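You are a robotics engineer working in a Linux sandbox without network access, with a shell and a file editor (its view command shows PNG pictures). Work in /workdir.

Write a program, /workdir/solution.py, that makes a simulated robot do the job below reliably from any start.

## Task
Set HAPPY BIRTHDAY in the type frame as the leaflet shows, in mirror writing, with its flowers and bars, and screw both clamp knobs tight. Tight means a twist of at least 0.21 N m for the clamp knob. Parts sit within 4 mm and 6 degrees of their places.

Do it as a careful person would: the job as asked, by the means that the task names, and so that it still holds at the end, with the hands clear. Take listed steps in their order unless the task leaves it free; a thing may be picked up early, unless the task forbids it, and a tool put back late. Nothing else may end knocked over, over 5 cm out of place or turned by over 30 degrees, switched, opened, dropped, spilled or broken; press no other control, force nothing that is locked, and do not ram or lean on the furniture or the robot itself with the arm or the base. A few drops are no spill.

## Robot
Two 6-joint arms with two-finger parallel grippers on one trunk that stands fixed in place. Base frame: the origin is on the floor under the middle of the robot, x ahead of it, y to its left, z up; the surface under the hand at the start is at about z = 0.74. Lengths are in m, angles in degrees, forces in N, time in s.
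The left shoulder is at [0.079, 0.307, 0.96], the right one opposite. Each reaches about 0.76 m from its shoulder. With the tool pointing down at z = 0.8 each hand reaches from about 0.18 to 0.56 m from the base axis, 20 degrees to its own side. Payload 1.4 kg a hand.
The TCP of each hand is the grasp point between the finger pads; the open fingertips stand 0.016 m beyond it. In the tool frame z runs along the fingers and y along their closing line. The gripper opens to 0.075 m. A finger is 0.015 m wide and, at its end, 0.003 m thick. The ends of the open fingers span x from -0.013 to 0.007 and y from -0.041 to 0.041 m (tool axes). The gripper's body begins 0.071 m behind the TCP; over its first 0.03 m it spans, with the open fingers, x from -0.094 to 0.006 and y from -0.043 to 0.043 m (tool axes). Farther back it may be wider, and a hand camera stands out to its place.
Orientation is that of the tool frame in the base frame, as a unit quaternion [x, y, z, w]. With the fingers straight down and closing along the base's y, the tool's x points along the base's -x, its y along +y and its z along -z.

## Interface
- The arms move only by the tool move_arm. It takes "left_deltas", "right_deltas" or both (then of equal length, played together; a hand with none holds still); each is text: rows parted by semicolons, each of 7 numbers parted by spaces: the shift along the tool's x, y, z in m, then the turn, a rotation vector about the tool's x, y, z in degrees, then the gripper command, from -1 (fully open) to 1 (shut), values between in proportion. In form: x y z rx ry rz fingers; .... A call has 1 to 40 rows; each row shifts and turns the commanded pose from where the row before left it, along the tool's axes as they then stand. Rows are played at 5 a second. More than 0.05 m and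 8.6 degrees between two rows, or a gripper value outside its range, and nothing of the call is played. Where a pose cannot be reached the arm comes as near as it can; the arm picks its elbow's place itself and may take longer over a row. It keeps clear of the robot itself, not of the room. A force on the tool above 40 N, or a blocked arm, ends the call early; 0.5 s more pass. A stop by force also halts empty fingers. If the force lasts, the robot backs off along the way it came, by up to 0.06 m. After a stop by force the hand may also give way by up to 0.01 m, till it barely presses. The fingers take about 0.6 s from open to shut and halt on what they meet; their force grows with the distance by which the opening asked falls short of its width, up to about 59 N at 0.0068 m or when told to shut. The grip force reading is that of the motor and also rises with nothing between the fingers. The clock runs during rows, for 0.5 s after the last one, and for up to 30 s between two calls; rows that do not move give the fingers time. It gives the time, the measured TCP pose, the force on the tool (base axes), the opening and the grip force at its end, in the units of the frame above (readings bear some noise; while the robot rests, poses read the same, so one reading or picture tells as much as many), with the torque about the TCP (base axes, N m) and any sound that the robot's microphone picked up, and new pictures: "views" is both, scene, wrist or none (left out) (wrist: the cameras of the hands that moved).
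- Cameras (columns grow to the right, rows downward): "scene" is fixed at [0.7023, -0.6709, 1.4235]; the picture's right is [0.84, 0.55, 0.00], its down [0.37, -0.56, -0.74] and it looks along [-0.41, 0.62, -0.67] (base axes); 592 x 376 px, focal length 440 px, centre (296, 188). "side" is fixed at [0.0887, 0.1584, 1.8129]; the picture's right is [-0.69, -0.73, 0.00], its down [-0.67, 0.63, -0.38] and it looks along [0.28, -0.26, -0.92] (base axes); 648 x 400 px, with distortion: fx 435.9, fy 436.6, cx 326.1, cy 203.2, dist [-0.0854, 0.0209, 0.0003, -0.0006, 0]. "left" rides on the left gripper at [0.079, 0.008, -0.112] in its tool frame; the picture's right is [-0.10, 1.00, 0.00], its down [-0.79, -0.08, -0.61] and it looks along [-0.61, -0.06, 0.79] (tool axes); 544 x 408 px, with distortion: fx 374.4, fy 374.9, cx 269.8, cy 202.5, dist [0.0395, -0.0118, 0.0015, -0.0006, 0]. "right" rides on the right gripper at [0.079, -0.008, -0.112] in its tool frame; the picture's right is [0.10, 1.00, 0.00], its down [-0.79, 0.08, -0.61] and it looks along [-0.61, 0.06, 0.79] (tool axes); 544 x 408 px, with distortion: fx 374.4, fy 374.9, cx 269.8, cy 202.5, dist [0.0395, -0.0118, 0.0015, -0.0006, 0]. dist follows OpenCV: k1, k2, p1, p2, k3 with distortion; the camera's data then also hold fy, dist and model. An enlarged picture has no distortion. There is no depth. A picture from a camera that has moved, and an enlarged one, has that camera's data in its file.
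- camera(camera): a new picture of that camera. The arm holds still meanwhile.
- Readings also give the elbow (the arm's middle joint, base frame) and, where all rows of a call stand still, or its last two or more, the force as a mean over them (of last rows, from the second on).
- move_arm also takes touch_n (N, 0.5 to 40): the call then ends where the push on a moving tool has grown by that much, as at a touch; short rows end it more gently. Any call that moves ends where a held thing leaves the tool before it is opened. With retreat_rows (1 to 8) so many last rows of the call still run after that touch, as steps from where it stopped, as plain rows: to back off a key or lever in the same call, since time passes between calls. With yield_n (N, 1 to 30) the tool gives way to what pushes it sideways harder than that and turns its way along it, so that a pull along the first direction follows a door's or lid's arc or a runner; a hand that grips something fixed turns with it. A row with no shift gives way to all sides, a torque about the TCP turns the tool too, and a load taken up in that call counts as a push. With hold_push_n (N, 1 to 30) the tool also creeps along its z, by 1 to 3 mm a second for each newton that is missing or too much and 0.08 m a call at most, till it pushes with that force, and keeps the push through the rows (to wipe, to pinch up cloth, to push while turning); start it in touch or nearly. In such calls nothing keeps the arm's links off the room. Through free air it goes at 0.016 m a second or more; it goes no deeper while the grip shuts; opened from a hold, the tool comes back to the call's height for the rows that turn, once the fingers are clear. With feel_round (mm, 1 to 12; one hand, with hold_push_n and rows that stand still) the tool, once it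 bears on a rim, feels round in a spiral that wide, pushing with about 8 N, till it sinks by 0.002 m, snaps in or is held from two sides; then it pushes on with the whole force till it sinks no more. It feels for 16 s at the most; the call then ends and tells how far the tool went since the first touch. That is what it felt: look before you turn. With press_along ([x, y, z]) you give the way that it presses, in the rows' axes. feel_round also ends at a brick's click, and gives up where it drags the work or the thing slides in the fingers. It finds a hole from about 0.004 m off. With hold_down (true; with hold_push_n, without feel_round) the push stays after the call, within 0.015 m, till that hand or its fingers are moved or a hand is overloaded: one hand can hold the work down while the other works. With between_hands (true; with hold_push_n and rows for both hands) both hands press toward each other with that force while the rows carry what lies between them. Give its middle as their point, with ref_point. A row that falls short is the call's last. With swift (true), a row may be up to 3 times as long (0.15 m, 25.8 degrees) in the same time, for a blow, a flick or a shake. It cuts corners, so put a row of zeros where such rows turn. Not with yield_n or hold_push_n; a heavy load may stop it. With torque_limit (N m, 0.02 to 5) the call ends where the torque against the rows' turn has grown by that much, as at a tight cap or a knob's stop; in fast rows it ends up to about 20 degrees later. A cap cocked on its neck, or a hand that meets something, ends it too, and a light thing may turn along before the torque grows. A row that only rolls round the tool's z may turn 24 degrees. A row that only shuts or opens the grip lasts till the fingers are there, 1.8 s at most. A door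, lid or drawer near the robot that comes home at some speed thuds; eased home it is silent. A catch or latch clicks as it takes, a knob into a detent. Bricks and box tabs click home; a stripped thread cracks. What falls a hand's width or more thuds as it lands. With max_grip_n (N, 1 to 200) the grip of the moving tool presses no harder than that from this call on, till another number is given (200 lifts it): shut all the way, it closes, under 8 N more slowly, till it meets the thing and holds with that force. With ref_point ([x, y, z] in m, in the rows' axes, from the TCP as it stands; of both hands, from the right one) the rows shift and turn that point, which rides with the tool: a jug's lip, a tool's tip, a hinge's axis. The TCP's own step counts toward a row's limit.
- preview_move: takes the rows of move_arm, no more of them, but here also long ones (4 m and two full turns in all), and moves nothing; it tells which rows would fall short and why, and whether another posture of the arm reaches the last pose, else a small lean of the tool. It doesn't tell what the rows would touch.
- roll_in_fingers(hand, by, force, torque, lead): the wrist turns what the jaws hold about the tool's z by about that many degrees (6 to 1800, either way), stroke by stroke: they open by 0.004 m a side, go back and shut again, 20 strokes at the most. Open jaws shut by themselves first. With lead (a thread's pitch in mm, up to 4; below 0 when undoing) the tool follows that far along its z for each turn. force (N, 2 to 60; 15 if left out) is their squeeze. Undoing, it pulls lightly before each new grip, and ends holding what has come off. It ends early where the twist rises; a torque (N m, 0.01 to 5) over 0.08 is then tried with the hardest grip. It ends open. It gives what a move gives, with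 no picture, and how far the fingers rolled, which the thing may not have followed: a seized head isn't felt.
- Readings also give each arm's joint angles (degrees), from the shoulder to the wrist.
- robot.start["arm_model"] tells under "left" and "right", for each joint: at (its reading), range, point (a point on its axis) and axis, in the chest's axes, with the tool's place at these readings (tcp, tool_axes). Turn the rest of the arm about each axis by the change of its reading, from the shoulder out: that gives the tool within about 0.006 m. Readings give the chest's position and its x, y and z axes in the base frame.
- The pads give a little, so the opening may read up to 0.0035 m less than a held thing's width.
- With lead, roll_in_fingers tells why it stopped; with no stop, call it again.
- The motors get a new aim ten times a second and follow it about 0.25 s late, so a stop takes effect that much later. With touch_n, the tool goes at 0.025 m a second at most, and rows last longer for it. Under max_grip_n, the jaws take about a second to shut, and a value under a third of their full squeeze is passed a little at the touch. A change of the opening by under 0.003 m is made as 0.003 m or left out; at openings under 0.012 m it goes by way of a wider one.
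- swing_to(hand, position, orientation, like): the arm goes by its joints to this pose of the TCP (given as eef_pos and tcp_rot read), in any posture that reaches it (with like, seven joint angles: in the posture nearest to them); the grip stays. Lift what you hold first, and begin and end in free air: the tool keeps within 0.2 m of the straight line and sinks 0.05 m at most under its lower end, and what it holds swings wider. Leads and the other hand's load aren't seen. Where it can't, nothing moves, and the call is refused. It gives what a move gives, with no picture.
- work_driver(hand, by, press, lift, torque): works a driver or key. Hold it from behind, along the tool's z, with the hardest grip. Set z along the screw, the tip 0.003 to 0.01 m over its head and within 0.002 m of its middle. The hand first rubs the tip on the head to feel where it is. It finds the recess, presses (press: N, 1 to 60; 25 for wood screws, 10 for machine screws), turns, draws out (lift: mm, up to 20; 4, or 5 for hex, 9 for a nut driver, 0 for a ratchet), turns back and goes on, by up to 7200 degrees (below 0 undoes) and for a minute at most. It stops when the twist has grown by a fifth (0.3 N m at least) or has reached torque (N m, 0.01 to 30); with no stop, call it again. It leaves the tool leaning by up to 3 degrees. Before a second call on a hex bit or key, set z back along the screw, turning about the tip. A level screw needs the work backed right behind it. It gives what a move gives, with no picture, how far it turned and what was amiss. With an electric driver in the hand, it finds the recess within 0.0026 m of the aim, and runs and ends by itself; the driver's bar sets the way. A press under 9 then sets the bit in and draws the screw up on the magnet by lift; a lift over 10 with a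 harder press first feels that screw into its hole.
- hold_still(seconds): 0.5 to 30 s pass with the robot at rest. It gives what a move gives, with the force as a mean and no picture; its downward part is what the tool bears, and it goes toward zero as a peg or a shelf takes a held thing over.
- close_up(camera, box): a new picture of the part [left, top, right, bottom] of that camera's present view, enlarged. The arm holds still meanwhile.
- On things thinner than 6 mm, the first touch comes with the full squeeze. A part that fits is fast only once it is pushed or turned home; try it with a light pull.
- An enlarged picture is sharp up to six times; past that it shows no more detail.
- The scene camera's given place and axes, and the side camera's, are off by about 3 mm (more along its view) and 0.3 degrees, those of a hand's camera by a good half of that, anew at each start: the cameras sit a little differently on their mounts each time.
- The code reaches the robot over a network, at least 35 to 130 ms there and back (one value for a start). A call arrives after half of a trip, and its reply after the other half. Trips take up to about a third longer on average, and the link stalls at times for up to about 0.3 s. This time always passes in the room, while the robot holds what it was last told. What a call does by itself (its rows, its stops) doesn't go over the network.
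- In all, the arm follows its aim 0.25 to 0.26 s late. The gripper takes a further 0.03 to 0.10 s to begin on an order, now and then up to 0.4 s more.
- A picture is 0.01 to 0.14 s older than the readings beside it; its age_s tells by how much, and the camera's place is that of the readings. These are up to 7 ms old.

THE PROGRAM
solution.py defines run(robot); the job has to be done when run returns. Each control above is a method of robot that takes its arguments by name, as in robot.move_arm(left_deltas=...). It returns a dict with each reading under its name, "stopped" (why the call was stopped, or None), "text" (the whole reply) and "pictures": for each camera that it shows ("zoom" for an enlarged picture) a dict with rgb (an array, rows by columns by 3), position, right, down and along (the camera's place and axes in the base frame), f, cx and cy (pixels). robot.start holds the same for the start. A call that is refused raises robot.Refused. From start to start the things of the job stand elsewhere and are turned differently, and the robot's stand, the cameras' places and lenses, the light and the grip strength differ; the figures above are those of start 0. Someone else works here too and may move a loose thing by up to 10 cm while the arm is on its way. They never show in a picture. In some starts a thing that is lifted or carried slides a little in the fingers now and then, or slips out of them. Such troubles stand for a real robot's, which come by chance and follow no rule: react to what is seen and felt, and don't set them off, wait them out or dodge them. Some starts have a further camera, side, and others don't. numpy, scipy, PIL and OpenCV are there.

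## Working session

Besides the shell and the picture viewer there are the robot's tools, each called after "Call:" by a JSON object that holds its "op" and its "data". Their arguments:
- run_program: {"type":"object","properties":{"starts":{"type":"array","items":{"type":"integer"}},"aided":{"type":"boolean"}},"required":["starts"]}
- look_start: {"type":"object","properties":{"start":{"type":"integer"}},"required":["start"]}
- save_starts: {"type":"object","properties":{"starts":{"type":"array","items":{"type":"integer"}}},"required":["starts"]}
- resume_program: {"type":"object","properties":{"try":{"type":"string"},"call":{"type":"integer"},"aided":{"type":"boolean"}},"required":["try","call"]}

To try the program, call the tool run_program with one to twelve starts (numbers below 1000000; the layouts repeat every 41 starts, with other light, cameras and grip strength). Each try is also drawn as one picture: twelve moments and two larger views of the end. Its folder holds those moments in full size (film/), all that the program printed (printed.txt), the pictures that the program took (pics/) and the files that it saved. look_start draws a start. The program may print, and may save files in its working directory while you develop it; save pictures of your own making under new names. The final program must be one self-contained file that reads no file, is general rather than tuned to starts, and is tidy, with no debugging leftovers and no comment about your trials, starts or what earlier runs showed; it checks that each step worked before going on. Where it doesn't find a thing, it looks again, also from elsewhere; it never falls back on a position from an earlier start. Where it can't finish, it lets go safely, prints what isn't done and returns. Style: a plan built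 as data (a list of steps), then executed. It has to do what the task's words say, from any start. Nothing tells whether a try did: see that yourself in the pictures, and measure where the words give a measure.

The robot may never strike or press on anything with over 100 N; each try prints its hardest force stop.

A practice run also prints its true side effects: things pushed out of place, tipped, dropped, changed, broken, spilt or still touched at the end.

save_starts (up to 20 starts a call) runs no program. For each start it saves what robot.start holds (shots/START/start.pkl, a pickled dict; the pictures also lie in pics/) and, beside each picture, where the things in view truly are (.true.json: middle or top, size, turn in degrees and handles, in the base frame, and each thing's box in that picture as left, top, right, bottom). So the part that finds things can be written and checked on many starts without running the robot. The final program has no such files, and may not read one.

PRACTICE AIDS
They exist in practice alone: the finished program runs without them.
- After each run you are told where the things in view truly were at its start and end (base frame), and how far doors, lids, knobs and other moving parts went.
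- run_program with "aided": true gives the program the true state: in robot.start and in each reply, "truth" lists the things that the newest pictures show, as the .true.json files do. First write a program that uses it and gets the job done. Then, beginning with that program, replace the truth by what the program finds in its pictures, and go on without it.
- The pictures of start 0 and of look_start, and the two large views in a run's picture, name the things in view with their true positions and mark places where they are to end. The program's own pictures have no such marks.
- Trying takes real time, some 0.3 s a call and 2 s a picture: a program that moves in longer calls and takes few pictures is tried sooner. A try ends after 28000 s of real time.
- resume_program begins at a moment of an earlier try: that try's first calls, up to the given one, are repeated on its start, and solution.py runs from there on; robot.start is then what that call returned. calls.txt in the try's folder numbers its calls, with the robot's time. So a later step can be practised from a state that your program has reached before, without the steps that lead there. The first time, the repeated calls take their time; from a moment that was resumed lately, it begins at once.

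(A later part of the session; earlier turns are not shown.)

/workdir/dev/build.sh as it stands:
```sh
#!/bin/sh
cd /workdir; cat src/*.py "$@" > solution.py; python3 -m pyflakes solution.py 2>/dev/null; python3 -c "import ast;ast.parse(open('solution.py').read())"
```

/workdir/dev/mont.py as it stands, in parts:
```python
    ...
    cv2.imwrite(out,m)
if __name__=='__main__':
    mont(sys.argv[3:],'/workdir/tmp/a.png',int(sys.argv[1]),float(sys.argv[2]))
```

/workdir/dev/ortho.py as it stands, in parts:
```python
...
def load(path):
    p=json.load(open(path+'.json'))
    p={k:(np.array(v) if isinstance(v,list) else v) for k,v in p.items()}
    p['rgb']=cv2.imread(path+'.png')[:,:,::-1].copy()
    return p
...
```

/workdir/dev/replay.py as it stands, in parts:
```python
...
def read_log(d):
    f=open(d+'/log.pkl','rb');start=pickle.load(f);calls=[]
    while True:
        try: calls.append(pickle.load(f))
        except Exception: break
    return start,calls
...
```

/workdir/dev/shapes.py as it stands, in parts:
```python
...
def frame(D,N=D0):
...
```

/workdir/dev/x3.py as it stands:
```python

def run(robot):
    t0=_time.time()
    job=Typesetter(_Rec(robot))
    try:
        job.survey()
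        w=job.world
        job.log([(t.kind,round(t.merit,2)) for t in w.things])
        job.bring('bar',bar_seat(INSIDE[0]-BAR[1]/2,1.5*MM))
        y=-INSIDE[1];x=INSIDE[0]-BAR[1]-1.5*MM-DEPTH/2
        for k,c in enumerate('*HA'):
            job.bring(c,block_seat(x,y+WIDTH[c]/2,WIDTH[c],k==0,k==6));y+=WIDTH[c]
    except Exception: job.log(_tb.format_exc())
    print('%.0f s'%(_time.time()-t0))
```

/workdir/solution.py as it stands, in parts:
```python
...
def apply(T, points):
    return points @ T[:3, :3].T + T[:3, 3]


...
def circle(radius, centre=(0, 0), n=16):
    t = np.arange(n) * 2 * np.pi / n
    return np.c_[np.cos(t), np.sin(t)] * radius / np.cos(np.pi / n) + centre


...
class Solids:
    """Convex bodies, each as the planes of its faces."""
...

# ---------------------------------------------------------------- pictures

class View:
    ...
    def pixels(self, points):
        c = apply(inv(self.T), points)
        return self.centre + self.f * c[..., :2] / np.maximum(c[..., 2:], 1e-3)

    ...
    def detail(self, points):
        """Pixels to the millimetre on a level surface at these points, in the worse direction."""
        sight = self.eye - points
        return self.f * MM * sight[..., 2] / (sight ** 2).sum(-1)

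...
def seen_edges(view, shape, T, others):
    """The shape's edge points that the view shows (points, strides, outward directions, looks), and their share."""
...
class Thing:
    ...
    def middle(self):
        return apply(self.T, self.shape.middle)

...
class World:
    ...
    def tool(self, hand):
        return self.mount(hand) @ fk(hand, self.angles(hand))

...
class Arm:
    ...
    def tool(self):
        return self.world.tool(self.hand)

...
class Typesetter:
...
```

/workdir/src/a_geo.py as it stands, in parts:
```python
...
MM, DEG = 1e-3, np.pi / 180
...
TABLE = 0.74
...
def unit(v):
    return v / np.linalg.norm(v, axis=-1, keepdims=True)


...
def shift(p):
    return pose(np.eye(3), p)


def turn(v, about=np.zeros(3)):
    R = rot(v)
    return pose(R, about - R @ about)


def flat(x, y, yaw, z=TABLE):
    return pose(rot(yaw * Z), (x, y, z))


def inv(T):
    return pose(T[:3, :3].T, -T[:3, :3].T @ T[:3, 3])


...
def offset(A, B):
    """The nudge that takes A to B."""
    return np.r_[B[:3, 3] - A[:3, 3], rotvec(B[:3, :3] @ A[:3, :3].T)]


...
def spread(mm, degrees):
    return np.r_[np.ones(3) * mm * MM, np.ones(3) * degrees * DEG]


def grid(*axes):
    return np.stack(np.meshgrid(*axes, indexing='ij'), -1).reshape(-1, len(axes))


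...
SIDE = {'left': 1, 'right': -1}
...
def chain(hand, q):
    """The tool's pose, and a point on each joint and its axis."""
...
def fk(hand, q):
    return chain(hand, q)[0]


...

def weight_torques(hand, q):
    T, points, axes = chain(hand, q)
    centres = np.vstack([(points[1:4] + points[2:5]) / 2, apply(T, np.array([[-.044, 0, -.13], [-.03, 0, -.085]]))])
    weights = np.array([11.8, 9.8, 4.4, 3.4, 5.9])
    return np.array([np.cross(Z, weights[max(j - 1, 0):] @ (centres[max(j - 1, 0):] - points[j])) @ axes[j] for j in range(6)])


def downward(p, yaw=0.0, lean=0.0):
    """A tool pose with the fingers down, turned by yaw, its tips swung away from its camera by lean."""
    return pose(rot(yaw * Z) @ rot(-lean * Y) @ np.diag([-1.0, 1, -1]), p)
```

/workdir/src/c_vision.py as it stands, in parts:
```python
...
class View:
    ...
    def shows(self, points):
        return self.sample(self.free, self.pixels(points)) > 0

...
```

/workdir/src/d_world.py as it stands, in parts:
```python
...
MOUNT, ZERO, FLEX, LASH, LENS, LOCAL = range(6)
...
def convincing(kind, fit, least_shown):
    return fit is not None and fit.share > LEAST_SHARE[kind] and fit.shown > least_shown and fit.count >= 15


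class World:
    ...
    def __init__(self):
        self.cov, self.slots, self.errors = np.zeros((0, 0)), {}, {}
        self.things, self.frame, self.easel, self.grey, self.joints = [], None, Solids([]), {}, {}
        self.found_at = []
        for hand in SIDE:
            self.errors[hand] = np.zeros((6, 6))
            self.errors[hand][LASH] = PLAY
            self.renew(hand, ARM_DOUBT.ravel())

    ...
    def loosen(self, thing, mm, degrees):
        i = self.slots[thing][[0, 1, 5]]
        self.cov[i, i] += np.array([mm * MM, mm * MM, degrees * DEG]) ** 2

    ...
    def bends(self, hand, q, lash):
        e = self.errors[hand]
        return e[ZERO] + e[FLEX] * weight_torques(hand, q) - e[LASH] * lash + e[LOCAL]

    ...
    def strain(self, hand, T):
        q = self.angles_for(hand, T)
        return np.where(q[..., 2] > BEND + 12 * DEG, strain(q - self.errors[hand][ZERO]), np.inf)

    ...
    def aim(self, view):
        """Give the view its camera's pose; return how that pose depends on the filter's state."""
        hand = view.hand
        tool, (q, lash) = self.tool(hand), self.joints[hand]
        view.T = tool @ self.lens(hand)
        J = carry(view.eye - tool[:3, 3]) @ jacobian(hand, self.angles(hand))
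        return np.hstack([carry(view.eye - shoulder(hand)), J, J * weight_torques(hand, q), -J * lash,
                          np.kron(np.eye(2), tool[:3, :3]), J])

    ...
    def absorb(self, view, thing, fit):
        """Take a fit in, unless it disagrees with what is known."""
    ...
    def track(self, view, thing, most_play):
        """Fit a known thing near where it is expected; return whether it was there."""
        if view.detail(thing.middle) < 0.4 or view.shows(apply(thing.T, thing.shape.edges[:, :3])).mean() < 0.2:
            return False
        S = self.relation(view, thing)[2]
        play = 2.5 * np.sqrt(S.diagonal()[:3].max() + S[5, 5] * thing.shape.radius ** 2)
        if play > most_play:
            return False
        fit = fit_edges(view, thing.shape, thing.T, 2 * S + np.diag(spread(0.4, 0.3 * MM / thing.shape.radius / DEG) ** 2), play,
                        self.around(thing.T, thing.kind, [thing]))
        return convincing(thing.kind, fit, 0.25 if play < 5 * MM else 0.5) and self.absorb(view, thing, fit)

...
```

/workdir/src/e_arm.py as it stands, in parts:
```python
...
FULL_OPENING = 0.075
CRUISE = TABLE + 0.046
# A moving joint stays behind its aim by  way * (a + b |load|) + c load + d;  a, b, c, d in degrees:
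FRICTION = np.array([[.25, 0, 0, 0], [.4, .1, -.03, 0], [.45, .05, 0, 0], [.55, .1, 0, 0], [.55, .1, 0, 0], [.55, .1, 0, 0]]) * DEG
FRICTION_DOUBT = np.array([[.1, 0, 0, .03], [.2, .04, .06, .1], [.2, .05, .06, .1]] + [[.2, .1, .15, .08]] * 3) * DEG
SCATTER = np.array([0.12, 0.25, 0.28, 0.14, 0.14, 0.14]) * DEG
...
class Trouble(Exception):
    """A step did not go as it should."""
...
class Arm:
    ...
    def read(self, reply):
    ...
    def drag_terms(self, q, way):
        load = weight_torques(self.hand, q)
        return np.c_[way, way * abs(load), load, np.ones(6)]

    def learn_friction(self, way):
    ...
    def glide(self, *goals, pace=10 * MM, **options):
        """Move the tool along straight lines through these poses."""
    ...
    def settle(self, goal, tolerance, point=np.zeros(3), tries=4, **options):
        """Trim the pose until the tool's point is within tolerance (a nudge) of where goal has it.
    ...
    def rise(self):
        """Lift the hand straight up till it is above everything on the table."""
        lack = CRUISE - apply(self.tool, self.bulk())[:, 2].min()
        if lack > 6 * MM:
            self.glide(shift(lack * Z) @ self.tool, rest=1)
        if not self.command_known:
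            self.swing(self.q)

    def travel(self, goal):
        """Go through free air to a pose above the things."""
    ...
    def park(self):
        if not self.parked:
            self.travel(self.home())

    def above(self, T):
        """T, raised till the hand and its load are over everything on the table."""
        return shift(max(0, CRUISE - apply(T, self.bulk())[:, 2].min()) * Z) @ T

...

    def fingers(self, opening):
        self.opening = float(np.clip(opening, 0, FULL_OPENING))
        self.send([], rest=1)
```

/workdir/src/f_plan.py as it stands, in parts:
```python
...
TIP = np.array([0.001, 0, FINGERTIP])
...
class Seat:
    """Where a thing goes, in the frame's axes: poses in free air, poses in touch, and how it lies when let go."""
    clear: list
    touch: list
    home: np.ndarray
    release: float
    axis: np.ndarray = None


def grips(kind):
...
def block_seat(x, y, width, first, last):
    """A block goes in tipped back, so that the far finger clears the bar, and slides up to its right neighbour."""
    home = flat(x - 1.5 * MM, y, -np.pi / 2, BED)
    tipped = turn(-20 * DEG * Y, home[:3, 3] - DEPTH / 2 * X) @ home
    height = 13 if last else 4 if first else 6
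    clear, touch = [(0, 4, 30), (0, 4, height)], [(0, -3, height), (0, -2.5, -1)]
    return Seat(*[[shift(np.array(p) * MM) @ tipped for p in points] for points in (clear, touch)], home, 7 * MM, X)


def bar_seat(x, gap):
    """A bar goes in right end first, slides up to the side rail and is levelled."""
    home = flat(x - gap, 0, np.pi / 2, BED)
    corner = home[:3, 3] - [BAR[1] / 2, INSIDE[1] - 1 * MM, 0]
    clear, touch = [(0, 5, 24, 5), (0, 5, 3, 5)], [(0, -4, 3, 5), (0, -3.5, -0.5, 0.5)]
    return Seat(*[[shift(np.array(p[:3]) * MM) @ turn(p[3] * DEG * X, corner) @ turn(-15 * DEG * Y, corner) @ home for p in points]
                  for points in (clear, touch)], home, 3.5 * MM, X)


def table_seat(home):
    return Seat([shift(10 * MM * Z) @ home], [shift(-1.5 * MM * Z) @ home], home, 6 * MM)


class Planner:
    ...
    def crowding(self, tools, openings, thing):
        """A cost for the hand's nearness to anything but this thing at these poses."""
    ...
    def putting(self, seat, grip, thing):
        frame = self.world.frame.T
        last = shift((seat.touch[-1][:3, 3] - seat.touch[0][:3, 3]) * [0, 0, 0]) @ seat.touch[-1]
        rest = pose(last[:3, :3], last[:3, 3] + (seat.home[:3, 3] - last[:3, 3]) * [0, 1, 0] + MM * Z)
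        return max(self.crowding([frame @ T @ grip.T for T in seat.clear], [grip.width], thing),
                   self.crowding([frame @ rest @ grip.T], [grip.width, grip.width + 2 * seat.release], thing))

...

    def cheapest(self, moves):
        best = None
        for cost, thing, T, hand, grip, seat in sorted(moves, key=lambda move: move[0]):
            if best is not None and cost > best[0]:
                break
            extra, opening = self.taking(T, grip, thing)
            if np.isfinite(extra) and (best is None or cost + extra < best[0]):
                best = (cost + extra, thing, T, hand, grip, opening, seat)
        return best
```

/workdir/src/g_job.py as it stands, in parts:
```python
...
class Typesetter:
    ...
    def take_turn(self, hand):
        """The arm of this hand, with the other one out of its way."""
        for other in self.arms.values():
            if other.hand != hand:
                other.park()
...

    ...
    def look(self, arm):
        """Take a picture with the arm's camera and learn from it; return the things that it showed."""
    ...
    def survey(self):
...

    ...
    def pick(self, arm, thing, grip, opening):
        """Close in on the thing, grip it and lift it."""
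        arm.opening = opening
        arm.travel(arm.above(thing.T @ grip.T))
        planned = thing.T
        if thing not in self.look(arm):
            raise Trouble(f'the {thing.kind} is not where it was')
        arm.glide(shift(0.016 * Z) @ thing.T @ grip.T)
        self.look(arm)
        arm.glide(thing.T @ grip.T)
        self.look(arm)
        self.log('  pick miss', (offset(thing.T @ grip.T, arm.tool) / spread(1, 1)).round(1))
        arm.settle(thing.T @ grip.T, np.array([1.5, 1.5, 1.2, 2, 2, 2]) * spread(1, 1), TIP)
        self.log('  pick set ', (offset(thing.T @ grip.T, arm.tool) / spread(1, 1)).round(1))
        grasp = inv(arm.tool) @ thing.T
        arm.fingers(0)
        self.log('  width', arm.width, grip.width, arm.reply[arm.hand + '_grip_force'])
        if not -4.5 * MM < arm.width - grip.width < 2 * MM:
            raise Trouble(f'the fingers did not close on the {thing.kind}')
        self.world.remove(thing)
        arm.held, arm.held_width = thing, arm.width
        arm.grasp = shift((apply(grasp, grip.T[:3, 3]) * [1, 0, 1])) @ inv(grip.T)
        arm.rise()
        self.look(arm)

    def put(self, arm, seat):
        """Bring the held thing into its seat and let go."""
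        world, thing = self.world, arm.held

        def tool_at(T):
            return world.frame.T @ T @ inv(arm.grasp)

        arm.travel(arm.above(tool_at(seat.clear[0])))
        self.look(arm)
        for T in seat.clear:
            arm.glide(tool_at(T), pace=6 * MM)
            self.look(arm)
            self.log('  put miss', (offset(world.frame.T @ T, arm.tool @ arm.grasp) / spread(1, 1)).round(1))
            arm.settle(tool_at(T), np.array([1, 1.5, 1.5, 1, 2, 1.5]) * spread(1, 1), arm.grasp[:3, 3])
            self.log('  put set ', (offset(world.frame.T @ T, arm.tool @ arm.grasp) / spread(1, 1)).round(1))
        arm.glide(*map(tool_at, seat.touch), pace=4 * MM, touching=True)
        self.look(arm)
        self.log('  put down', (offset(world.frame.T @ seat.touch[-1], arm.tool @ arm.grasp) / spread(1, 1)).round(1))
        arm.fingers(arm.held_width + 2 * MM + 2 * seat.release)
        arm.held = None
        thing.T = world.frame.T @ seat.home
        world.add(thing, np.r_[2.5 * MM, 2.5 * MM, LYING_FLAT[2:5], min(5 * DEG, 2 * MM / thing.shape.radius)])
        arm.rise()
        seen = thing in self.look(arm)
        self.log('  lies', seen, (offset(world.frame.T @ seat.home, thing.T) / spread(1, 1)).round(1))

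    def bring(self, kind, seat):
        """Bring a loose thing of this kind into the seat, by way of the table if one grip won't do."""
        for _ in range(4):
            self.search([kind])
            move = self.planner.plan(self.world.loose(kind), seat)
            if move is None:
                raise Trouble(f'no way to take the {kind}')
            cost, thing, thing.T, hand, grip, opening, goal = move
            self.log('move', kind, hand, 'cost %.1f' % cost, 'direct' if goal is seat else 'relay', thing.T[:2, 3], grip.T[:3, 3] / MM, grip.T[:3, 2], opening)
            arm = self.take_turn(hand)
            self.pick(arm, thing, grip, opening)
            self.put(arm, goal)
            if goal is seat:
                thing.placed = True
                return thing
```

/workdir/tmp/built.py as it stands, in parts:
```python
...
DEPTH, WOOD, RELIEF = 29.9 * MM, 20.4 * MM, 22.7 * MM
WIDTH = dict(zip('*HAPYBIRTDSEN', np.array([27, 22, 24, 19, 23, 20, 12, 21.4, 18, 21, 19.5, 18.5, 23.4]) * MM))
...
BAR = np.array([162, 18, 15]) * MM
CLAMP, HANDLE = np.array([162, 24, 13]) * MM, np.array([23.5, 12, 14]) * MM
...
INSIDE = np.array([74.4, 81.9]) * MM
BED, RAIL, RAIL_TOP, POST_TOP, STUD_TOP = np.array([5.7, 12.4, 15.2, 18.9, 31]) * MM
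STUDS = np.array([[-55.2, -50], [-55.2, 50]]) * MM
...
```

View /workdir/runs/011_start0/film.png

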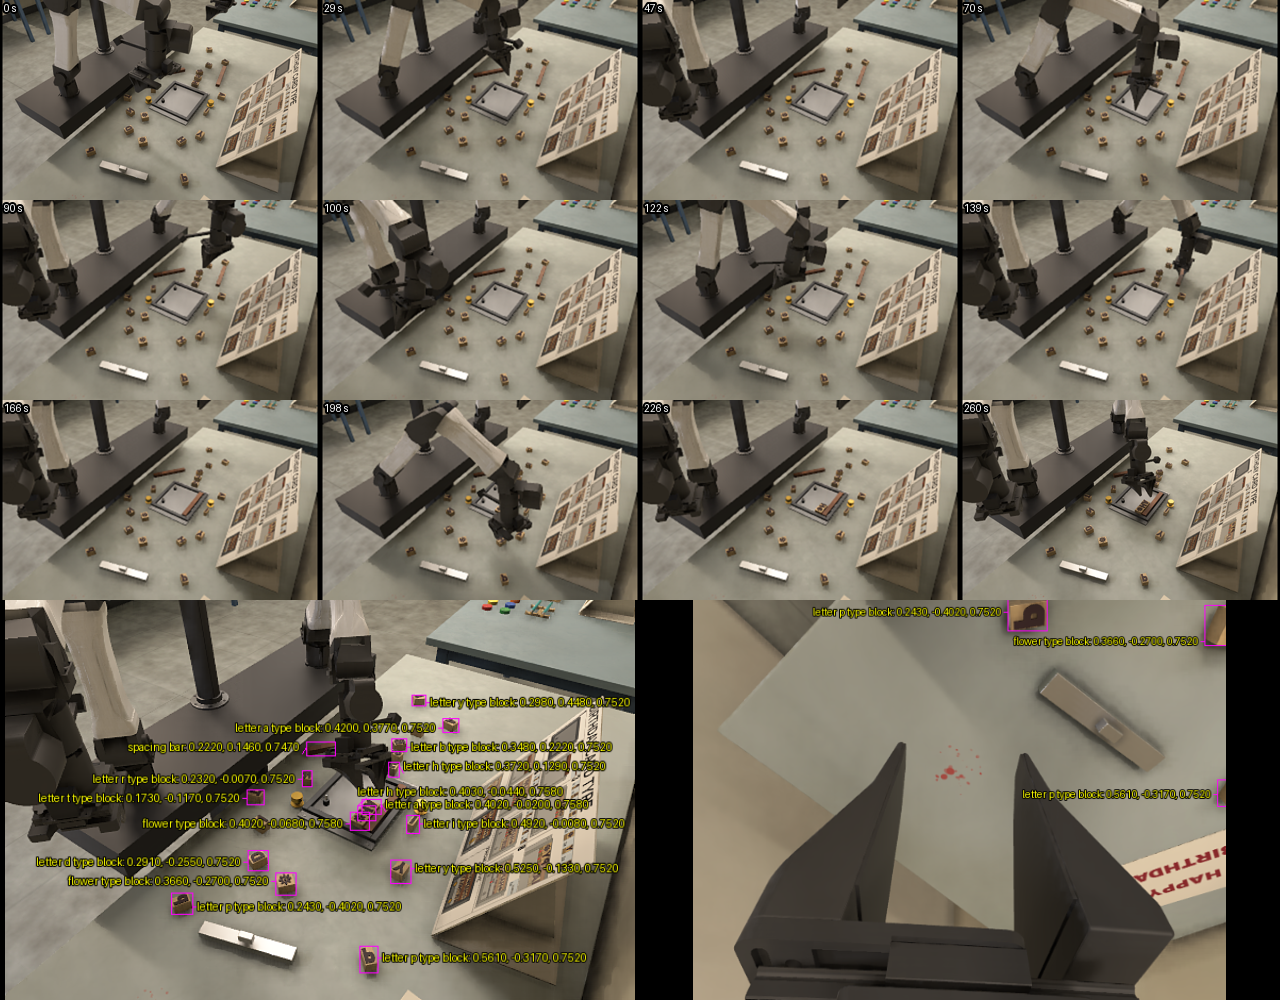

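```bash
cd /workdir; ls runs/011_start0/pics | sed -n '1,12p;60,66p' | tr '\n' ' '; sed -n '60,64p' runs/011_start0/calls.txt | cut -c1-200; cat > dev/rec.py <<'E'

import pickle as _pickle, time as _time, traceback as _tb, os as _os
np.set_printoptions(precision=3,suppress=True,linewidth=200)
def _thin(r):
    return {**r,'pictures':{k:{**p,'rgb':cv2.imencode('.png',p['rgb'],[cv2.IMWRITE_PNG_COMPRESSION,1])[1]} for k,p in r.get('pictures',{}).items()}}
class _Rec:
    def __init__(s,robot):
        s._r=robot;s.start=robot.start;s.Refused=robot.Refused;s.n=0;s.clock=0
        s._f=None if hasattr(robot,'replaying') else open('log.pkl','wb')
        if s._f: _pickle.dump(_thin(robot.start),s._f)
    def __getattr__(s,name):
        fn=getattr(s._r,name)
        def call(**kw):
            try: r=fn(**kw)
            except s.Refused as e:
                if s._f: _pickle.dump((name,kw,{'refused':str(e)}),s._f)
                s.n+=1;_log(s,'REFUSED',name,str(e)[:200]);raise
            if s._f: _pickle.dump((name,kw,_thin(r)),s._f);s._f.flush()
            s.n+=1;s.clock=r.get('clock',s.clock)
            if r.get('stopped'): _log(s,'STOPPED',name,r['stopped'])
            return r
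        return call
_out=None
def _log(robot,*a):
    global _out
    if _out is None: _out=open('out.txt','w')
    print('%4d %5.0f'%(getattr(robot,'n',0),getattr(robot,'clock',0)),*a,file=_out,flush=True)
Typesetter.log=lambda self,*a:_log(self.robot,*a)
def _overlay(view,items,k=2):
    im=cv2.resize(view.rgb,None,fx=k,fy=k,interpolation=cv2.INTER_CUBIC)
    edge=cv2.morphologyEx(cv2.resize(view.free,None,fx=k,fy=k),cv2.MORPH_GRADIENT,np.ones((2,2)))>0
    im[edge]=(90,90,255)
    free,view.free=view.free,np.ones_like(view.free)
    for shape,T,col in items:
        e=seen_edges(view,shape,T,Solids([]))
        if len(e[0]):
            for p in view.pixels(apply(T,e[0])): cv2.circle(im,tuple(int(x) for x in ((p+.5)*k-.5)*16),16,col,-1,cv2.LINE_AA,4)
    view.free=free
    return im
_look=Typesetter.look
def _look2(self,arm,*a,**k):
    seen=_look(self,arm,*a,**k);view=arm.view
    items=[(t.shape,t.T,(0,255,0) if t in seen else (255,0,0)) for t in self.world.things if view.detail(t.middle)>.4 and abs(view.pixels(t.middle[None])[0]-view.centre).max()<(700 if t.shape.radius>.05 else 330)]
    if arm.held: items.append((arm.held.shape,arm.tool@arm.grasp,(0,255,255)))
    cv2.imwrite('o%04d.jpg'%self.robot.n,_overlay(view,items)[...,::-1],[cv2.IMWRITE_JPEG_QUALITY,85])
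    return seen
Typesetter.look=_look2
E
cat > dev/again.py <<'E'
"""replay a logged run with the present solution.py (or the run's own with -o); output goes to tmp/again"""
import sys,os,pickle,shutil,cv2,glob
class End(BaseException): pass
def fat(r):
    for p in r.get('pictures',{}).values():
        if p['rgb'].ndim<3: p['rgb']=cv2.imdecode(p['rgb'],1)
    return r
class Fake:
    replaying=True
    class Refused(Exception): pass
    def __init__(s,d,upto=1e9):
        s.f=open(d+'/log.pkl','rb');s.start=fat(pickle.load(s.f));s.k=0;s.upto=upto
    def __getattr__(s,name):
        def call(**kw):
            if s.k>=s.upto: raise End('upto')
            try: n,k,r=pickle.load(s.f)
            except EOFError: raise End('end of log')
            s.k+=1
            if n!=name or set(k)!=set(kw): raise End('call %d differs: %s %s'%(s.k,n,name))
            if 'refused' in r: raise s.Refused(r['refused'])
            return fat(r)
        return call
def again(d,upto=1e9,own=True,patch=None,pics=True):
    d=os.path.abspath(d);src=d+'/solution.py' if own else '/workdir/solution.py'
    shutil.rmtree('/workdir/tmp/again',ignore_errors=True);os.makedirs('/workdir/tmp/again');shutil.copy(src,'/workdir/tmp/sol_again.py')
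    sys.path.insert(0,'/workdir/tmp');sys.modules.pop('sol_again',None);import importlib;importlib.invalidate_caches();import sol_again as S
    os.chdir('/workdir/tmp/again');jobs=[]
    init=S.Typesetter.__init__
    def ini(self,robot): init(self,robot);jobs.append(self)
    S.Typesetter.__init__=ini
    if not pics: S.Typesetter.look=S._look
    if patch: patch(S)
    try: S.run(Fake(d,upto))
    except End as e: print('replay:',e)
    os.chdir('/workdir')
    return S,jobs[0]
if __name__=='__main__': again(sys.argv[1],own='-n' not in sys.argv)
E
sh dev/build.sh dev/rec.py dev/x3.py; time python3 dev/again.py runs/011_start0 -n; cd tmp/again; python3 ../../dev/mont.py 3 0.5 o0063.jpg o0070.jpg o0074.jpg o0077.jpg o0114.jpg o0116.jpg o0119.jpg o0144.jpg o0147.jpg; cat ../../dev/mont.py; ls tmp 2>/dev/null
```

```text
000_left.json 000_left.png 000_right.json 000_right.png 000_scene.json 000_scene.png 000_side.json 000_side.png 007_left.json 007_left.png 011_right.json 011_right.png 086_left.png 089_left.json 089_left.png 094_left.json 094_left.png 097_left.json 097_left.png 60 138.1 s move_arm
61 139.1 s move_arm
62 141.3 s move_arm
63 141.5 s camera
64 145.0 s move_arm
13 s
import sys, cv2, numpy as np, os
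def mont(files,out,cols=3,scale=1):
    ims=[cv2.imread(f) if isinstance(f,str) else f[:,:,::-1].copy() for f in files]
    for f,im in zip(files,ims):
        if isinstance(f,str): cv2.putText(im,os.path.basename(f)[:-4],(5,15),0,.5,(0,255,255),1)
    H=max(i.shape[0] for i in ims);W=max(i.shape[1] for i in ims)
    ims=[cv2.copyMakeBorder(i,0,H-i.shape[0],0,W-i.shape[1],0) for i in ims]
    cols=min(cols,len(ims))
    while len(ims)%cols: ims.append(np.zeros_like(ims[0]))
    m=np.vstack([np.hstack(ims[j:j+cols]) for j in range(0,len(ims),cols)])
    if scale!=1: m=cv2.resize(m,None,fx=scale,fy=scale,interpolation=cv2.INTER_AREA if scale<1 else cv2.INTER_CUBIC)
    cv2.imwrite(out,m)
if __name__=='__main__':
    mont(sys.argv[3:],'/workdir/tmp/a.png',int(sys.argv[1]),float(sys.argv[2]))
real	0m13.654s
user	0m20.669s
sys	0m0.321s
```

View /workdir/tmp/a.png

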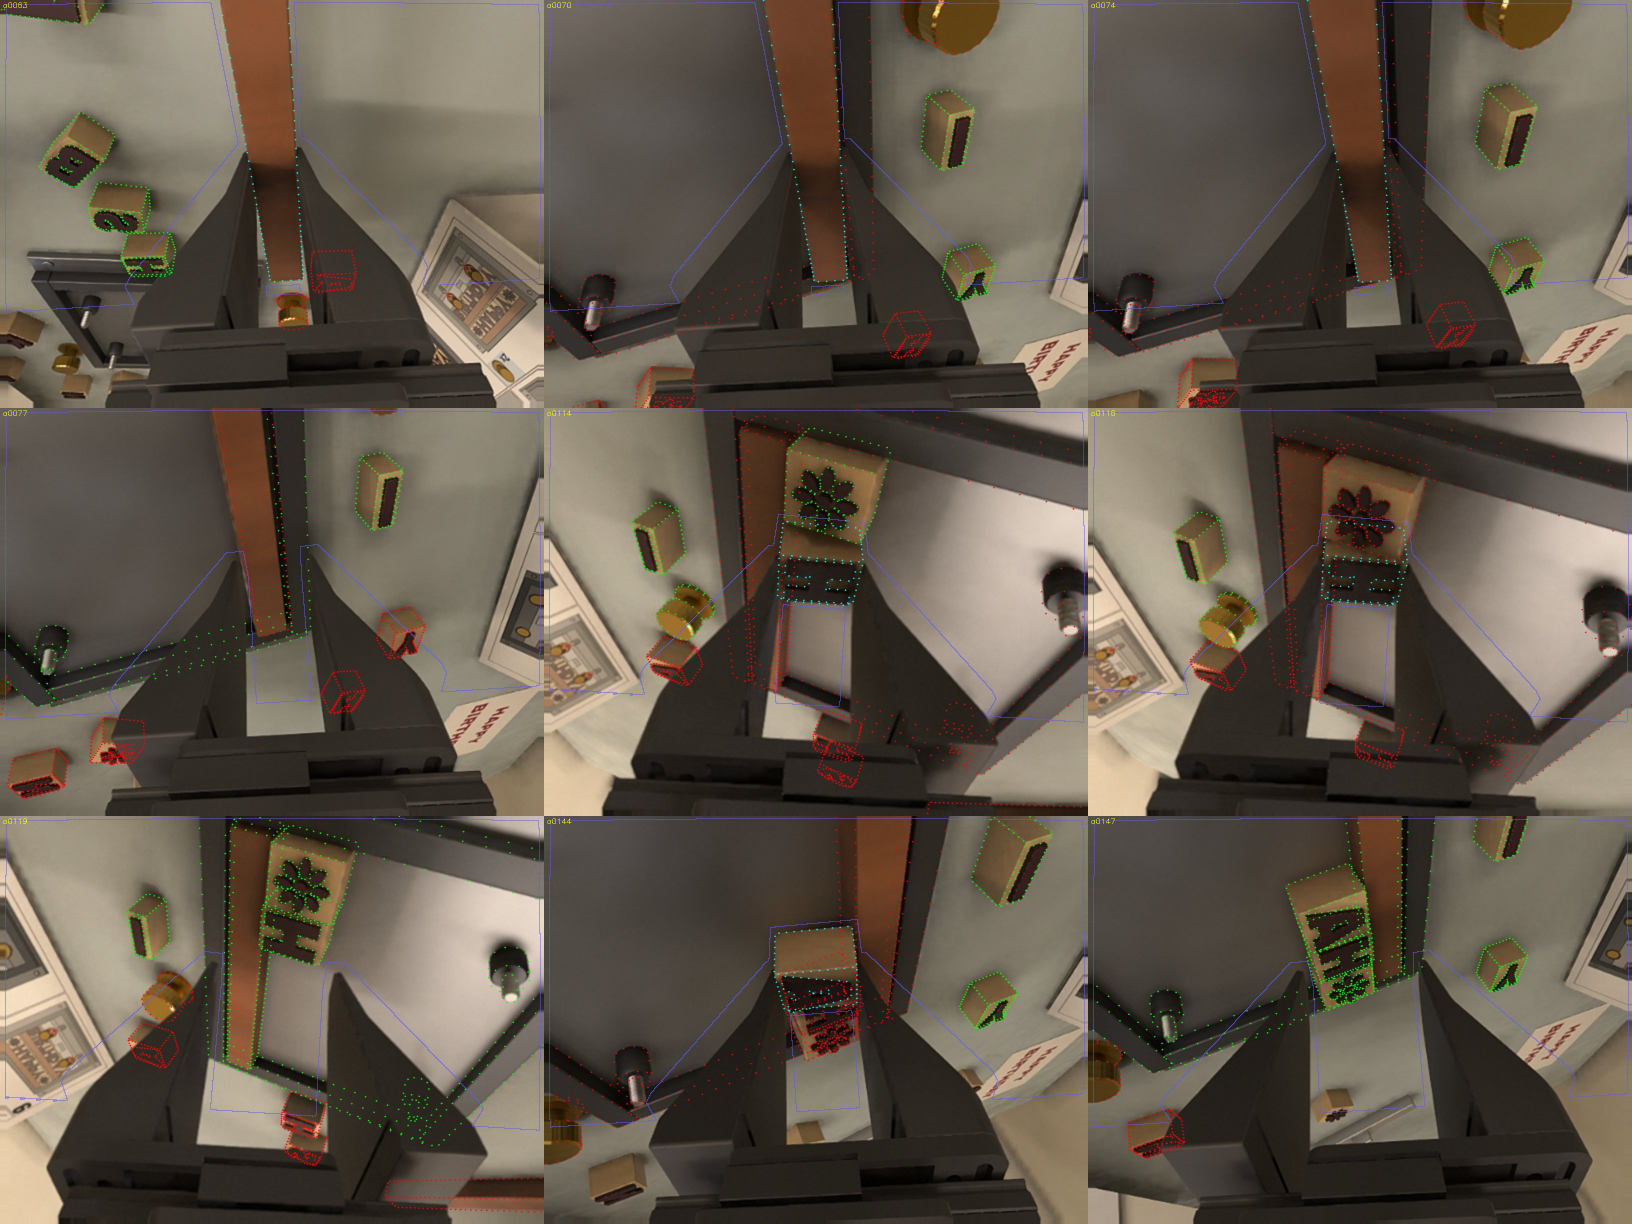

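```bash
cd /workdir; python3 - <<'E'
p='src/d_world.py';s=open(p).read()
s=s.replace("view.shows(apply(thing.T, thing.shape.edges[:, :3])).mean() < 0.2:","view.shows(apply(thing.T, thing.shape.edges[:, :3])).sum() < 30:")
s=s.replace("        return convincing(thing.kind, fit, 0.25 if play < 5 * MM else 0.5) and self.absorb(view, thing, fit)",
"""        least_shown = (0.25 if play < 5 * MM else 0.5) * (0.4 if thing.shape.radius > 0.05 else 1)
        return convincing(thing.kind, fit, least_shown) and self.absorb(view, thing, fit)""")
s=s.replace("self.found_at = []\n","self.found_at, self.load = [], dict.fromkeys(SIDE, 0.0)\n")
s=s.replace("e[FLEX] * weight_torques(hand, q)","e[FLEX] * weight_torques(hand, q, self.load[hand])").replace("J * weight_torques(hand, q)","J * weight_torques(hand, q, self.load[hand])")
open(p,'w').write(s)
p='src/a_geo.py';s=open(p).read()
s=s.replace('''def weight_torques(hand, q):
    T, points, axes = chain(hand, q)
    centres = np.vstack([(points[1:4] + points[2:5]) / 2, apply(T, np.array([[-.044, 0, -.13], [-.03, 0, -.085]]))])
    weights = np.array([11.8, 9.8, 4.4, 3.4, 5.9])
''','''def weight_torques(hand, q, load):
    T, points, axes = chain(hand, q)
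    centres = np.vstack([(points[1:4] + points[2:5]) / 2, apply(T, np.array([[-.044, 0, -.13], [-.03, 0, -.085], [0, 0, .02]]))])
    weights = np.array([11.8, 9.8, 4.4, 3.4, 5.9, load])
''')
open(p,'w').write(s)
p='src/e_arm.py';s=open(p).read()
s=s.replace('''        load = weight_torques(self.hand, q)
        return np.c_[way, way * abs(load), load, np.ones(6)]
''','''        own, whole = [weight_torques(self.hand, q, load) for load in (0, self.world.load[self.hand])]
        return np.c_[way, way * abs(whole), own, np.ones(6), whole - own]
''')
s=s.replace('''# A moving joint stays behind its aim by  way * (a + b |load|) + c load + d;  a, b, c, d in degrees:
FRICTION = np.array([[.25, 0, 0, 0], [.4, .1, -.03, 0], [.45, .05, 0, 0], [.55, .1, 0, 0], [.55, .1, 0, 0], [.55, .1, 0, 0]]) * DEG
FRICTION_DOUBT = np.array([[.1, 0, 0, .03], [.2, .04, .06, .1], [.2, .05, .06, .1]] + [[.2, .1, .15, .08]] * 3) * DEG''','''# A joint that moves one way stays behind its aim by  way * (a + b |torque|) + c own weight's torque + d + e load's torque.
FRICTION = np.array([[.27, 0, 0, 0, 0], [.4, .1, -.03, 0, -.7], [.45, .06, 0, 0, -.7]] + [[.58, .13, 0, 0, -5]] * 3) * DEG
FRICTION_DOUBT = np.array([[.1, 0, 0, .03, 0], [.2, .04, .06, .1, .4], [.2, .05, .06, .1, .4]] + [[.2, .1, .15, .08, 3]] * 3) * DEG''')
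s=s.replace('''    def fingers(self, opening):''','''    def take(self, thing, grasp):
        self.held, self.grasp, self.held_width = thing, grasp, self.width
        self.world.load[self.hand] = WEIGHT.get(thing.kind, 0.1)

    def release(self):
        self.held, self.world.load[self.hand] = None, 0.0

    def lose_command(self, reply):
        """After a call that steered the arm by itself, the commanded pose is known only roughly."""
        self.read(reply)
        self.command, self.command_known = fk(self.hand, self.q), False

    def fingers(self, opening):''')
s=s.replace("CRUISE = TABLE + 0.046\n","CRUISE = TABLE + 0.046\nWEIGHT = {'bar': 0.3, 'knob': 0.5, 'clamp': 1.5}\n")
open(p,'w').write(s)

p='src/f_plan.py';s=open(p).read()
s=s.replace('''    release: float
    axis: np.ndarray = None
''','''    release: float
    axis: np.ndarray = None
    shove: float = 0.0
''')
s=s.replace("for points in (clear, touch)], home, 7 * MM, X)","for points in (clear, touch)], shift(1.5 * MM * X) @ home, 7 * MM, X, 13 * MM)")
s=s.replace("def bar_seat(x, gap):","def bar_seat(x, gap, shove):").replace("for points in (clear, touch)], home, 3.5 * MM, X)","for points in (clear, touch)], shift(gap * bool(shove) * X) @ home, 3.5 * MM, X, shove)")
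s=s.replace('''def table_seat(home):''','''def clamp_seat(x):
    """The clamp bar is slid up to the type above the studs' posts, then goes down like a spacing bar."""
    home = flat(x, 0, np.pi / 2, BED)
    corner = home[:3, 3] - [0, INSIDE[1] - 1 * MM, 0]
    back = (STUDS[0, 0] + 2.3 * MM - x + CLAMP[1] / 2) / 2 / MM
    clear = [(back, 5, 32, 0), (back, 5, 16.5, 0)]
    touch = [(2.5, 5, 16.5, 0), (2, 5, 4, 4), (2, -4, 4, 4), (2, -3.5, -1, 0)]
    return Seat(*[[shift(np.array(p[:3]) * MM) @ turn(p[3] * DEG * X, corner) @ home for p in points] for points in (clear, touch)],
                home, 3 * MM)


def knob_seat(stud):
    home = flat(*stud, 0, POST_TOP)
    top = STUD_TOP - POST_TOP
    return Seat([shift((top + z * MM) * Z) @ home for z in (10, 3)], [shift((top - 5 * MM) * Z) @ home], home, 5 * MM)


def table_seat(home):''')
s=s.replace('''        last = shift((seat.touch[-1][:3, 3] - seat.touch[0][:3, 3]) * [0, 0, 0]) @ seat.touch[-1]
''','''        last = seat.touch[-1]
''')
s=s.replace('''    def cheapest(self, moves):''','''    def pushing(self, start, end, pushed):
        """The hand and pose with which shut fingertips best go from one point to another."""
        way, options = unit(end - start), []
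        turns = np.array([turn(-tilt * np.cross(Z, way)) @ downward(np.zeros(3), np.arctan2(way[1], way[0]) + yaw, lean) @ shift(-TIP)
                          for tilt, yaw, lean in grid([10, 20, 30], [-90, 0, 90, 180], range(-10, 45, 10)) * DEG])
        for hand in SIDE:
            costs = np.max([self.world.strain(hand, shift(p) @ turns) for p in (start, end, start + 0.035 * Z)], 0)
            options += [(cost + 3 * (1 + T[2, 2]), hand, T) for cost, T in zip(costs, turns) if np.isfinite(cost)]
        options = [(cost + self.crowding([shift(start + z * Z) @ T for z in (0.015, 0)], [0], None), hand, T)
                   for cost, hand, T in sorted(options, key=lambda option: option[0])[:40]]
        return min(options, key=lambda option: option[0], default=(np.inf, None, None))

    def cheapest(self, moves):''')
open(p,'w').write(s)

p='src/g_job.py';s=open(p).read()
s=s.replace('''        arm.held, arm.held_width = thing, arm.width
        arm.grasp = shift((apply(grasp, grip.T[:3, 3]) * [1, 0, 1])) @ inv(grip.T)
''','''        arm.take(thing, shift((apply(grasp, grip.T[:3, 3]) * [1, 0, 1])) @ inv(grip.T))
''')
s=s.replace('''        planned = thing.T
''','')
s=s.replace('''        arm.glide(shift(0.016 * Z) @ thing.T @ grip.T)
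        self.look(arm)
''','')
s=s.replace('''        arm.travel(arm.above(tool_at(seat.clear[0])))
        self.look(arm)
        for T in seat.clear:
            arm.glide(tool_at(T), pace=6 * MM)
''','''        arm.travel(arm.above(tool_at(seat.clear[0])))
        self.look(arm)
        for T in seat.clear:
            arm.glide(tool_at(T), pace=6 * MM)
''')
s=s.replace('''        arm.fingers(arm.held_width + 2 * MM + 2 * seat.release)
        arm.held = None
''','''        if thing.kind == 'knob' and seat.home[2, 3] > 0.01:
            for k in range(3):
                reply = self.robot.roll_in_fingers(hand=arm.hand, by=900, force=20, torque=0.28, lead=1.0)
                arm.lose_command(reply)
                self.log(reply['text'][:700], (offset(world.frame.T @ seat.touch[-1], arm.tool @ arm.grasp) / spread(1, 1)).round(1))
                self.look(arm)
                if reply['stopped']:
                    break
        arm.fingers(arm.held_width + 2 * MM + 2 * seat.release)
        arm.release()
        if seat.shove:
            arm.glide(shift(seat.shove * world.frame.T[:3, 0] + 1.5 * MM * (Y + Z)) @ arm.tool, pace=5 * MM, touching=True, rest=1)
            arm.glide(shift(-4 * MM * world.frame.T[:3, 0]) @ arm.tool, rest=0, touching=True)
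''')
s=s.replace('''    def bring(self, kind, seat):''','''    def push(self, start, end, pushed):
        """Push with shut fingertips from one point of the frame to another."""
        world = self.world
        cost, hand, T = self.planner.pushing(apply(world.frame.T, start), apply(world.frame.T, end), pushed)
        self.log('push', cost, hand)
        if not np.isfinite(cost):
            raise Trouble('there is no room to push')

        def tool_at(point):
            return shift(apply(world.frame.T, point)) @ T

        arm = self.take_turn(hand)
        arm.rise()
        arm.opening = 0.0
        arm.travel(arm.above(tool_at(start)))
        self.look(arm)
        arm.glide(tool_at(start))
        arm.settle(tool_at(start), spread(2, 3), TIP)
        arm.glide(tool_at(end), pace=5 * MM, touching=True)
        self.log('  pushed', (offset(tool_at(end), arm.tool) / spread(1, 1)).round(1))
        arm.glide(tool_at((start + end) / 2), touching=True, rest=0)
        for thing in pushed:
            world.loosen(thing, 3, 3 * MM / thing.shape.radius / DEG / 2)
        arm.rise()
        self.look(arm)

    def bring(self, kind, seat):''')
open(p,'w').write(s)
E
cat > dev/x3.py <<'E'

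def run(robot):
    t0=_time.time()
    job=Typesetter(_Rec(robot))
    try:
        job.survey()
        w=job.world
        x=INSIDE[0]
        for row in ('*HAPPY*','BIRTHDAY'):
            if row[0]=='*': job.bring('bar',bar_seat(x-BAR[1]/2,2*MM,9*MM))
            else:
                b=job.bring('bar',bar_seat(x-BAR[1]/2,5*MM,0))
                job.push(np.array([x-BAR[1]-17*MM,0,BED+7*MM]),np.array([x-BAR[1]+4*MM,0,BED+7*MM]),[b])
            x-=BAR[1];y=-INSIDE[1]
            for k,c in enumerate(row):
                job.bring(c,block_seat(x-DEPTH/2,y+WIDTH[c]/2,WIDTH[c],k==0,k==len(row)-1));y+=WIDTH[c]
            x-=DEPTH
        job.bring('clamp',clamp_seat(x-CLAMP[1]/2))
        for stud in STUDS: job.bring('knob',knob_seat(stud))
        for a in job.arms.values(): a.park()
    except Exception: job.log(_tb.format_exc())
    print('%.0f s'%(_time.time()-t0))
E
sh dev/build.sh dev/rec.py dev/x3.py
```

```text
(no output)
```

Call:
{"op": "run_program", "data": {"starts": [0]}}

```text
start 0: the program ran to its end; ended at 633 s after 402 calls; force stops 0; side effects: none; picture: runs/012_start0/film.png
truly, at the start (base frame, m): flower type block middle [0.366, -0.27, 0.752], turned 138.0 degrees; letter h type block middle [0.481, -0.194, 0.752], turned 160.0 degrees; letter a type block middle [0.508, 0.114, 0.752], turned -83.0 degrees; letter p type block middle [0.243, -0.402, 0.752], turned -32.0 degrees; letter p type block middle [0.561, -0.317, 0.752], turned -135.0 degrees; letter y type block middle [0.298, 0.448, 0.752], turned 130.0 degrees; flower type block middle [0.3, -0.166, 0.752], turned 49.0 degrees; letter b type block middle [0.348, 0.222, 0.752], turned -44.0 degrees; letter i type block middle [0.492,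 -0.008, 0.752], turned -1.0 degrees; letter r type block middle [0.232, -0.007, 0.752], turned 32.0 degrees; letter t type block middle [0.173, -0.117, 0.752], turned -76.0 degrees; letter h type block middle [0.372, 0.129, 0.752], turned 95.0 degrees; letter d type block middle [0.291, -0.255, 0.752], turned -22.0 degrees; letter a type block middle [0.42, 0.377, 0.752], turned -107.0 degrees; letter y type block middle [0.525, -0.133, 0.752], turned 178.0 degrees; spacing bar middle [0.222, 0.146, 0.747], turned -128.0 degrees
truly, at the end (base frame, m): flower type block middle [0.408, 0.067, 0.758], turned -90.0 degrees; letter h type block middle [0.481, -0.194, 0.752], turned 160.0 degrees; letter a type block middle [0.408, -0.021, 0.758], turned -90.0 degrees; letter p type block middle [0.408, 0.02, 0.758], turned -90.0 degrees; letter p type block middle [0.408, 0.001, 0.758], turned -90.0 degrees; letter y type block middle [0.408, 0.041, 0.758], turned -90.0 degrees; flower type block middle [0.408, -0.068, 0.758], turned 90.0 degrees; letter b type block middle [0.36, -0.072, 0.758], turned -90.0 degrees; letter i type block middle [0.36, -0.055, 0.758], turned -91.0 degrees; letter r type block middle [0.219, 0.003, 0.752], turned -1.0 degrees; letter t type block middle [0.173, -0.117, 0.752], turned -76.0 degrees; letter h type block middle [0.408, -0.044, 0.758], turned 90.0 degrees; letter d type block middle [0.291, -0.255, 0.752], turned -22.0 degrees; letter a type block middle [0.42, 0.377, 0.752], turned -107.0 degrees; letter y type block middle [0.525, -0.133, 0.752], turned 178.0 degrees; spacing bar middle [0.384, 0.0, 0.753], turned -90.0 degrees
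593 s
```

```bash
cd /workdir/runs/012_start0; grep -v "scan\|grasp\|put miss\|pick miss\|width" out.txt | cut -c1-150 | tail -n +3 | grep -v "put set\|pick set" | tail -70
```

```text
  66   139   put down [-2.1  2.2  0.3  0.5  0.2 -0.2]
  71   145   lies True [-0.6  1.  -0.   0.  -0.   0. ]
  71   145 move * right cost 0.0 direct [ 0.299 -0.163] [ 1.794 -0.    26.831] [-0.174  0.    -0.985] 0.0479
  87   172   put down [-1.8  2.8  1.5  0.2 -0.1  0.1]
  92   179   lies True [-2.4  0.6  0.   0.  -0.   0.5]
  92   179 move H left cost 0.0 direct [0.372 0.132] [-1.794  0.    26.831] [ 0.174  0.    -0.985] 0.0479
 111   210   put down [-0.9  3.2  1.3  0.   0.1 -0.1]
 116   216   lies True [-2.9  0.4  0.  -0.   0.  -0.4]
 116   216 move A left cost 0.2 direct [0.508 0.118] [-4.533  0.    26.277] [ 0.342  0.    -0.94 ] 0.0479
 133   237   put down [1.3 3.7 1.4 0.4 0.1 0.2]
 138   244   lies True [-0.1  0.3  0.  -0.  -0.  -0.1]
 138   244 move P right cost 0.4 direct [ 0.562 -0.313] [ 4.533 -0.    26.277] [-0.342  0.    -0.94 ] 0.0479
 155   272   put down [-2.4  3.2  1.2  0.   0.   0.2]
 160   278   lies True [-2.4  1.4  0.   0.  -0.   2.1]
 160   278 move P right cost 7.3 relay [ 0.244 -0.399] [-0.    -1.794 25.331] [ 0.     0.174 -0.985] 0.037
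 173   302   put down [-2.3  0.3  0.9 -1.   1.  -0.1]
 176   305   lies True [-1.8  1.  -0.  -0.   0.  -0.1]
 176   305 move P right cost 3.1 direct [ 0.249 -0.374] [-3.763  0.    26.483] [ 0.174 -0.    -0.985] 0.0479
 192   329   put down [-0.7  3.7  3.  -1.3 -0.5 -0.2]
 197   335   lies True [-3.5  3.6 -0.  -0.   0.  -2.3]
 197   335 move Y left cost 0.2 direct [0.3   0.451] [-3.794  0.    26.831] [ 0.174  0.    -0.985] 0.0479
 215   369   put down [ 1.   4.1  1.3 -0.2  0.1  0.3]
 220   375   lies True [-0.4  1.8  0.  -0.  -0.  -2.1]
 220   375 move * right cost 0.0 direct [ 0.368 -0.267] [ 1.794 -0.    26.831] [-0.174  0.    -0.985] 0.0479
 241   409   put down [-2.8  2.7  2.5  0.5 -0.1  0.5]
 246   415   lies True [-2.3  2.1 -0.   0.   0.   1.4]
 246   415 move bar left cost 7.4 direct [0.225 0.149] [44.533 -0.    22.377] [-0.342  0.    -0.94 ] 0.036000000000000004
 266   450   put down [-1.2  0.9  0.9  1.2  0.3  0.2]
 269   454   lies True [-3.3  0.6  0.   0.   0.   1.7]
 269   454 push 0.04557667499954854 left
 273   462   pushed [-4.9 -0.8 -0.9  0.5  0.7 -0.2]
 276   465 move B left cost 0.1 direct [0.352 0.225] [-4.533  0.    26.277] [ 0.342  0.    -0.94 ] 0.0479
 292   487   put down [ 1.5  4.1  1.9 -0.9  0.3 -0.4]
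 297   493   lies True [-0.8  0.6  0.  -0.   0.  -0.2]
 297   493 move I left cost 0.8 direct [ 0.494 -0.005] [-9.134  0.    25.256] [ 0.5    0.    -0.866] 0.0479
 316   521   put down [-0.2  4.5  2.2  1.7  0.2  0.7]
 321   527   lies False [ 0. -0. -0. -0. -0. -0.]
 321   527 move R left cost 7.6 relay [ 0.234 -0.003] [ 7.134 -0.    25.256] [-0.5    0.    -0.866] 0.0479
 342   554   put down [-1.7  1.3  3.9  0.2  0.1 -0.3]
 345   558   lies True [-1.8  0.3  0.  -0.   0.   0.1]
 345   558 move R left cost 7.7 relay [0.223 0.   ] [ 7.134 -0.    25.256] [-0.5    0.    -0.866] 0.0479
 366   586   put down [-3.6  4.5  9.9  1.3 -0.2  0.3]
 369   588   lies True [-4.   7.1  0.  -0.   0.  -3.4]
 369   588 move R left cost 7.8 relay [0.221 0.006] [-0.    -3.763 24.983] [ 0.     0.174 -0.985] 0.0394
 390   619   put down [-3.4  6.9  7.   0.2  0.7  0.3]
 393   622   lies True [-3.2  5.8  0.  -0.  -0.  -1.3]
 393   622 move R left cost 7.0 relay [0.222 0.005] [ 0.     1.794 25.331] [-0.    -0.174 -0.985] 0.0394
 402   633 Traceback (most recent call last):
  File "solution.py", line 1639, in run
    job.bring(c,block_seat(x-DEPTH/2,y+WIDTH[c]/2,WIDTH[c],k==0,k==len(row)-1));y+=WIDTH[c]
    ~~~~~~~~~^^^^^^^^^^^^^^^^^^^^^^^^^^^^^^^^^^^^^^^^^^^^^^^^^^^^^^^^^^^^^^^^^^
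  File "solution.py", line 1570, in bring
    self.pick(arm, thing, grip, opening)
    ~~~~~~~~~^^^^^^^^^^^^^^^^^^^^^^^^^^^
  File "solution.py", line 1491, in pick
    raise Trouble(f'the fingers did not close on the {thing.kind}')
<run_path>.Trouble: the fingers did not close on the R
```

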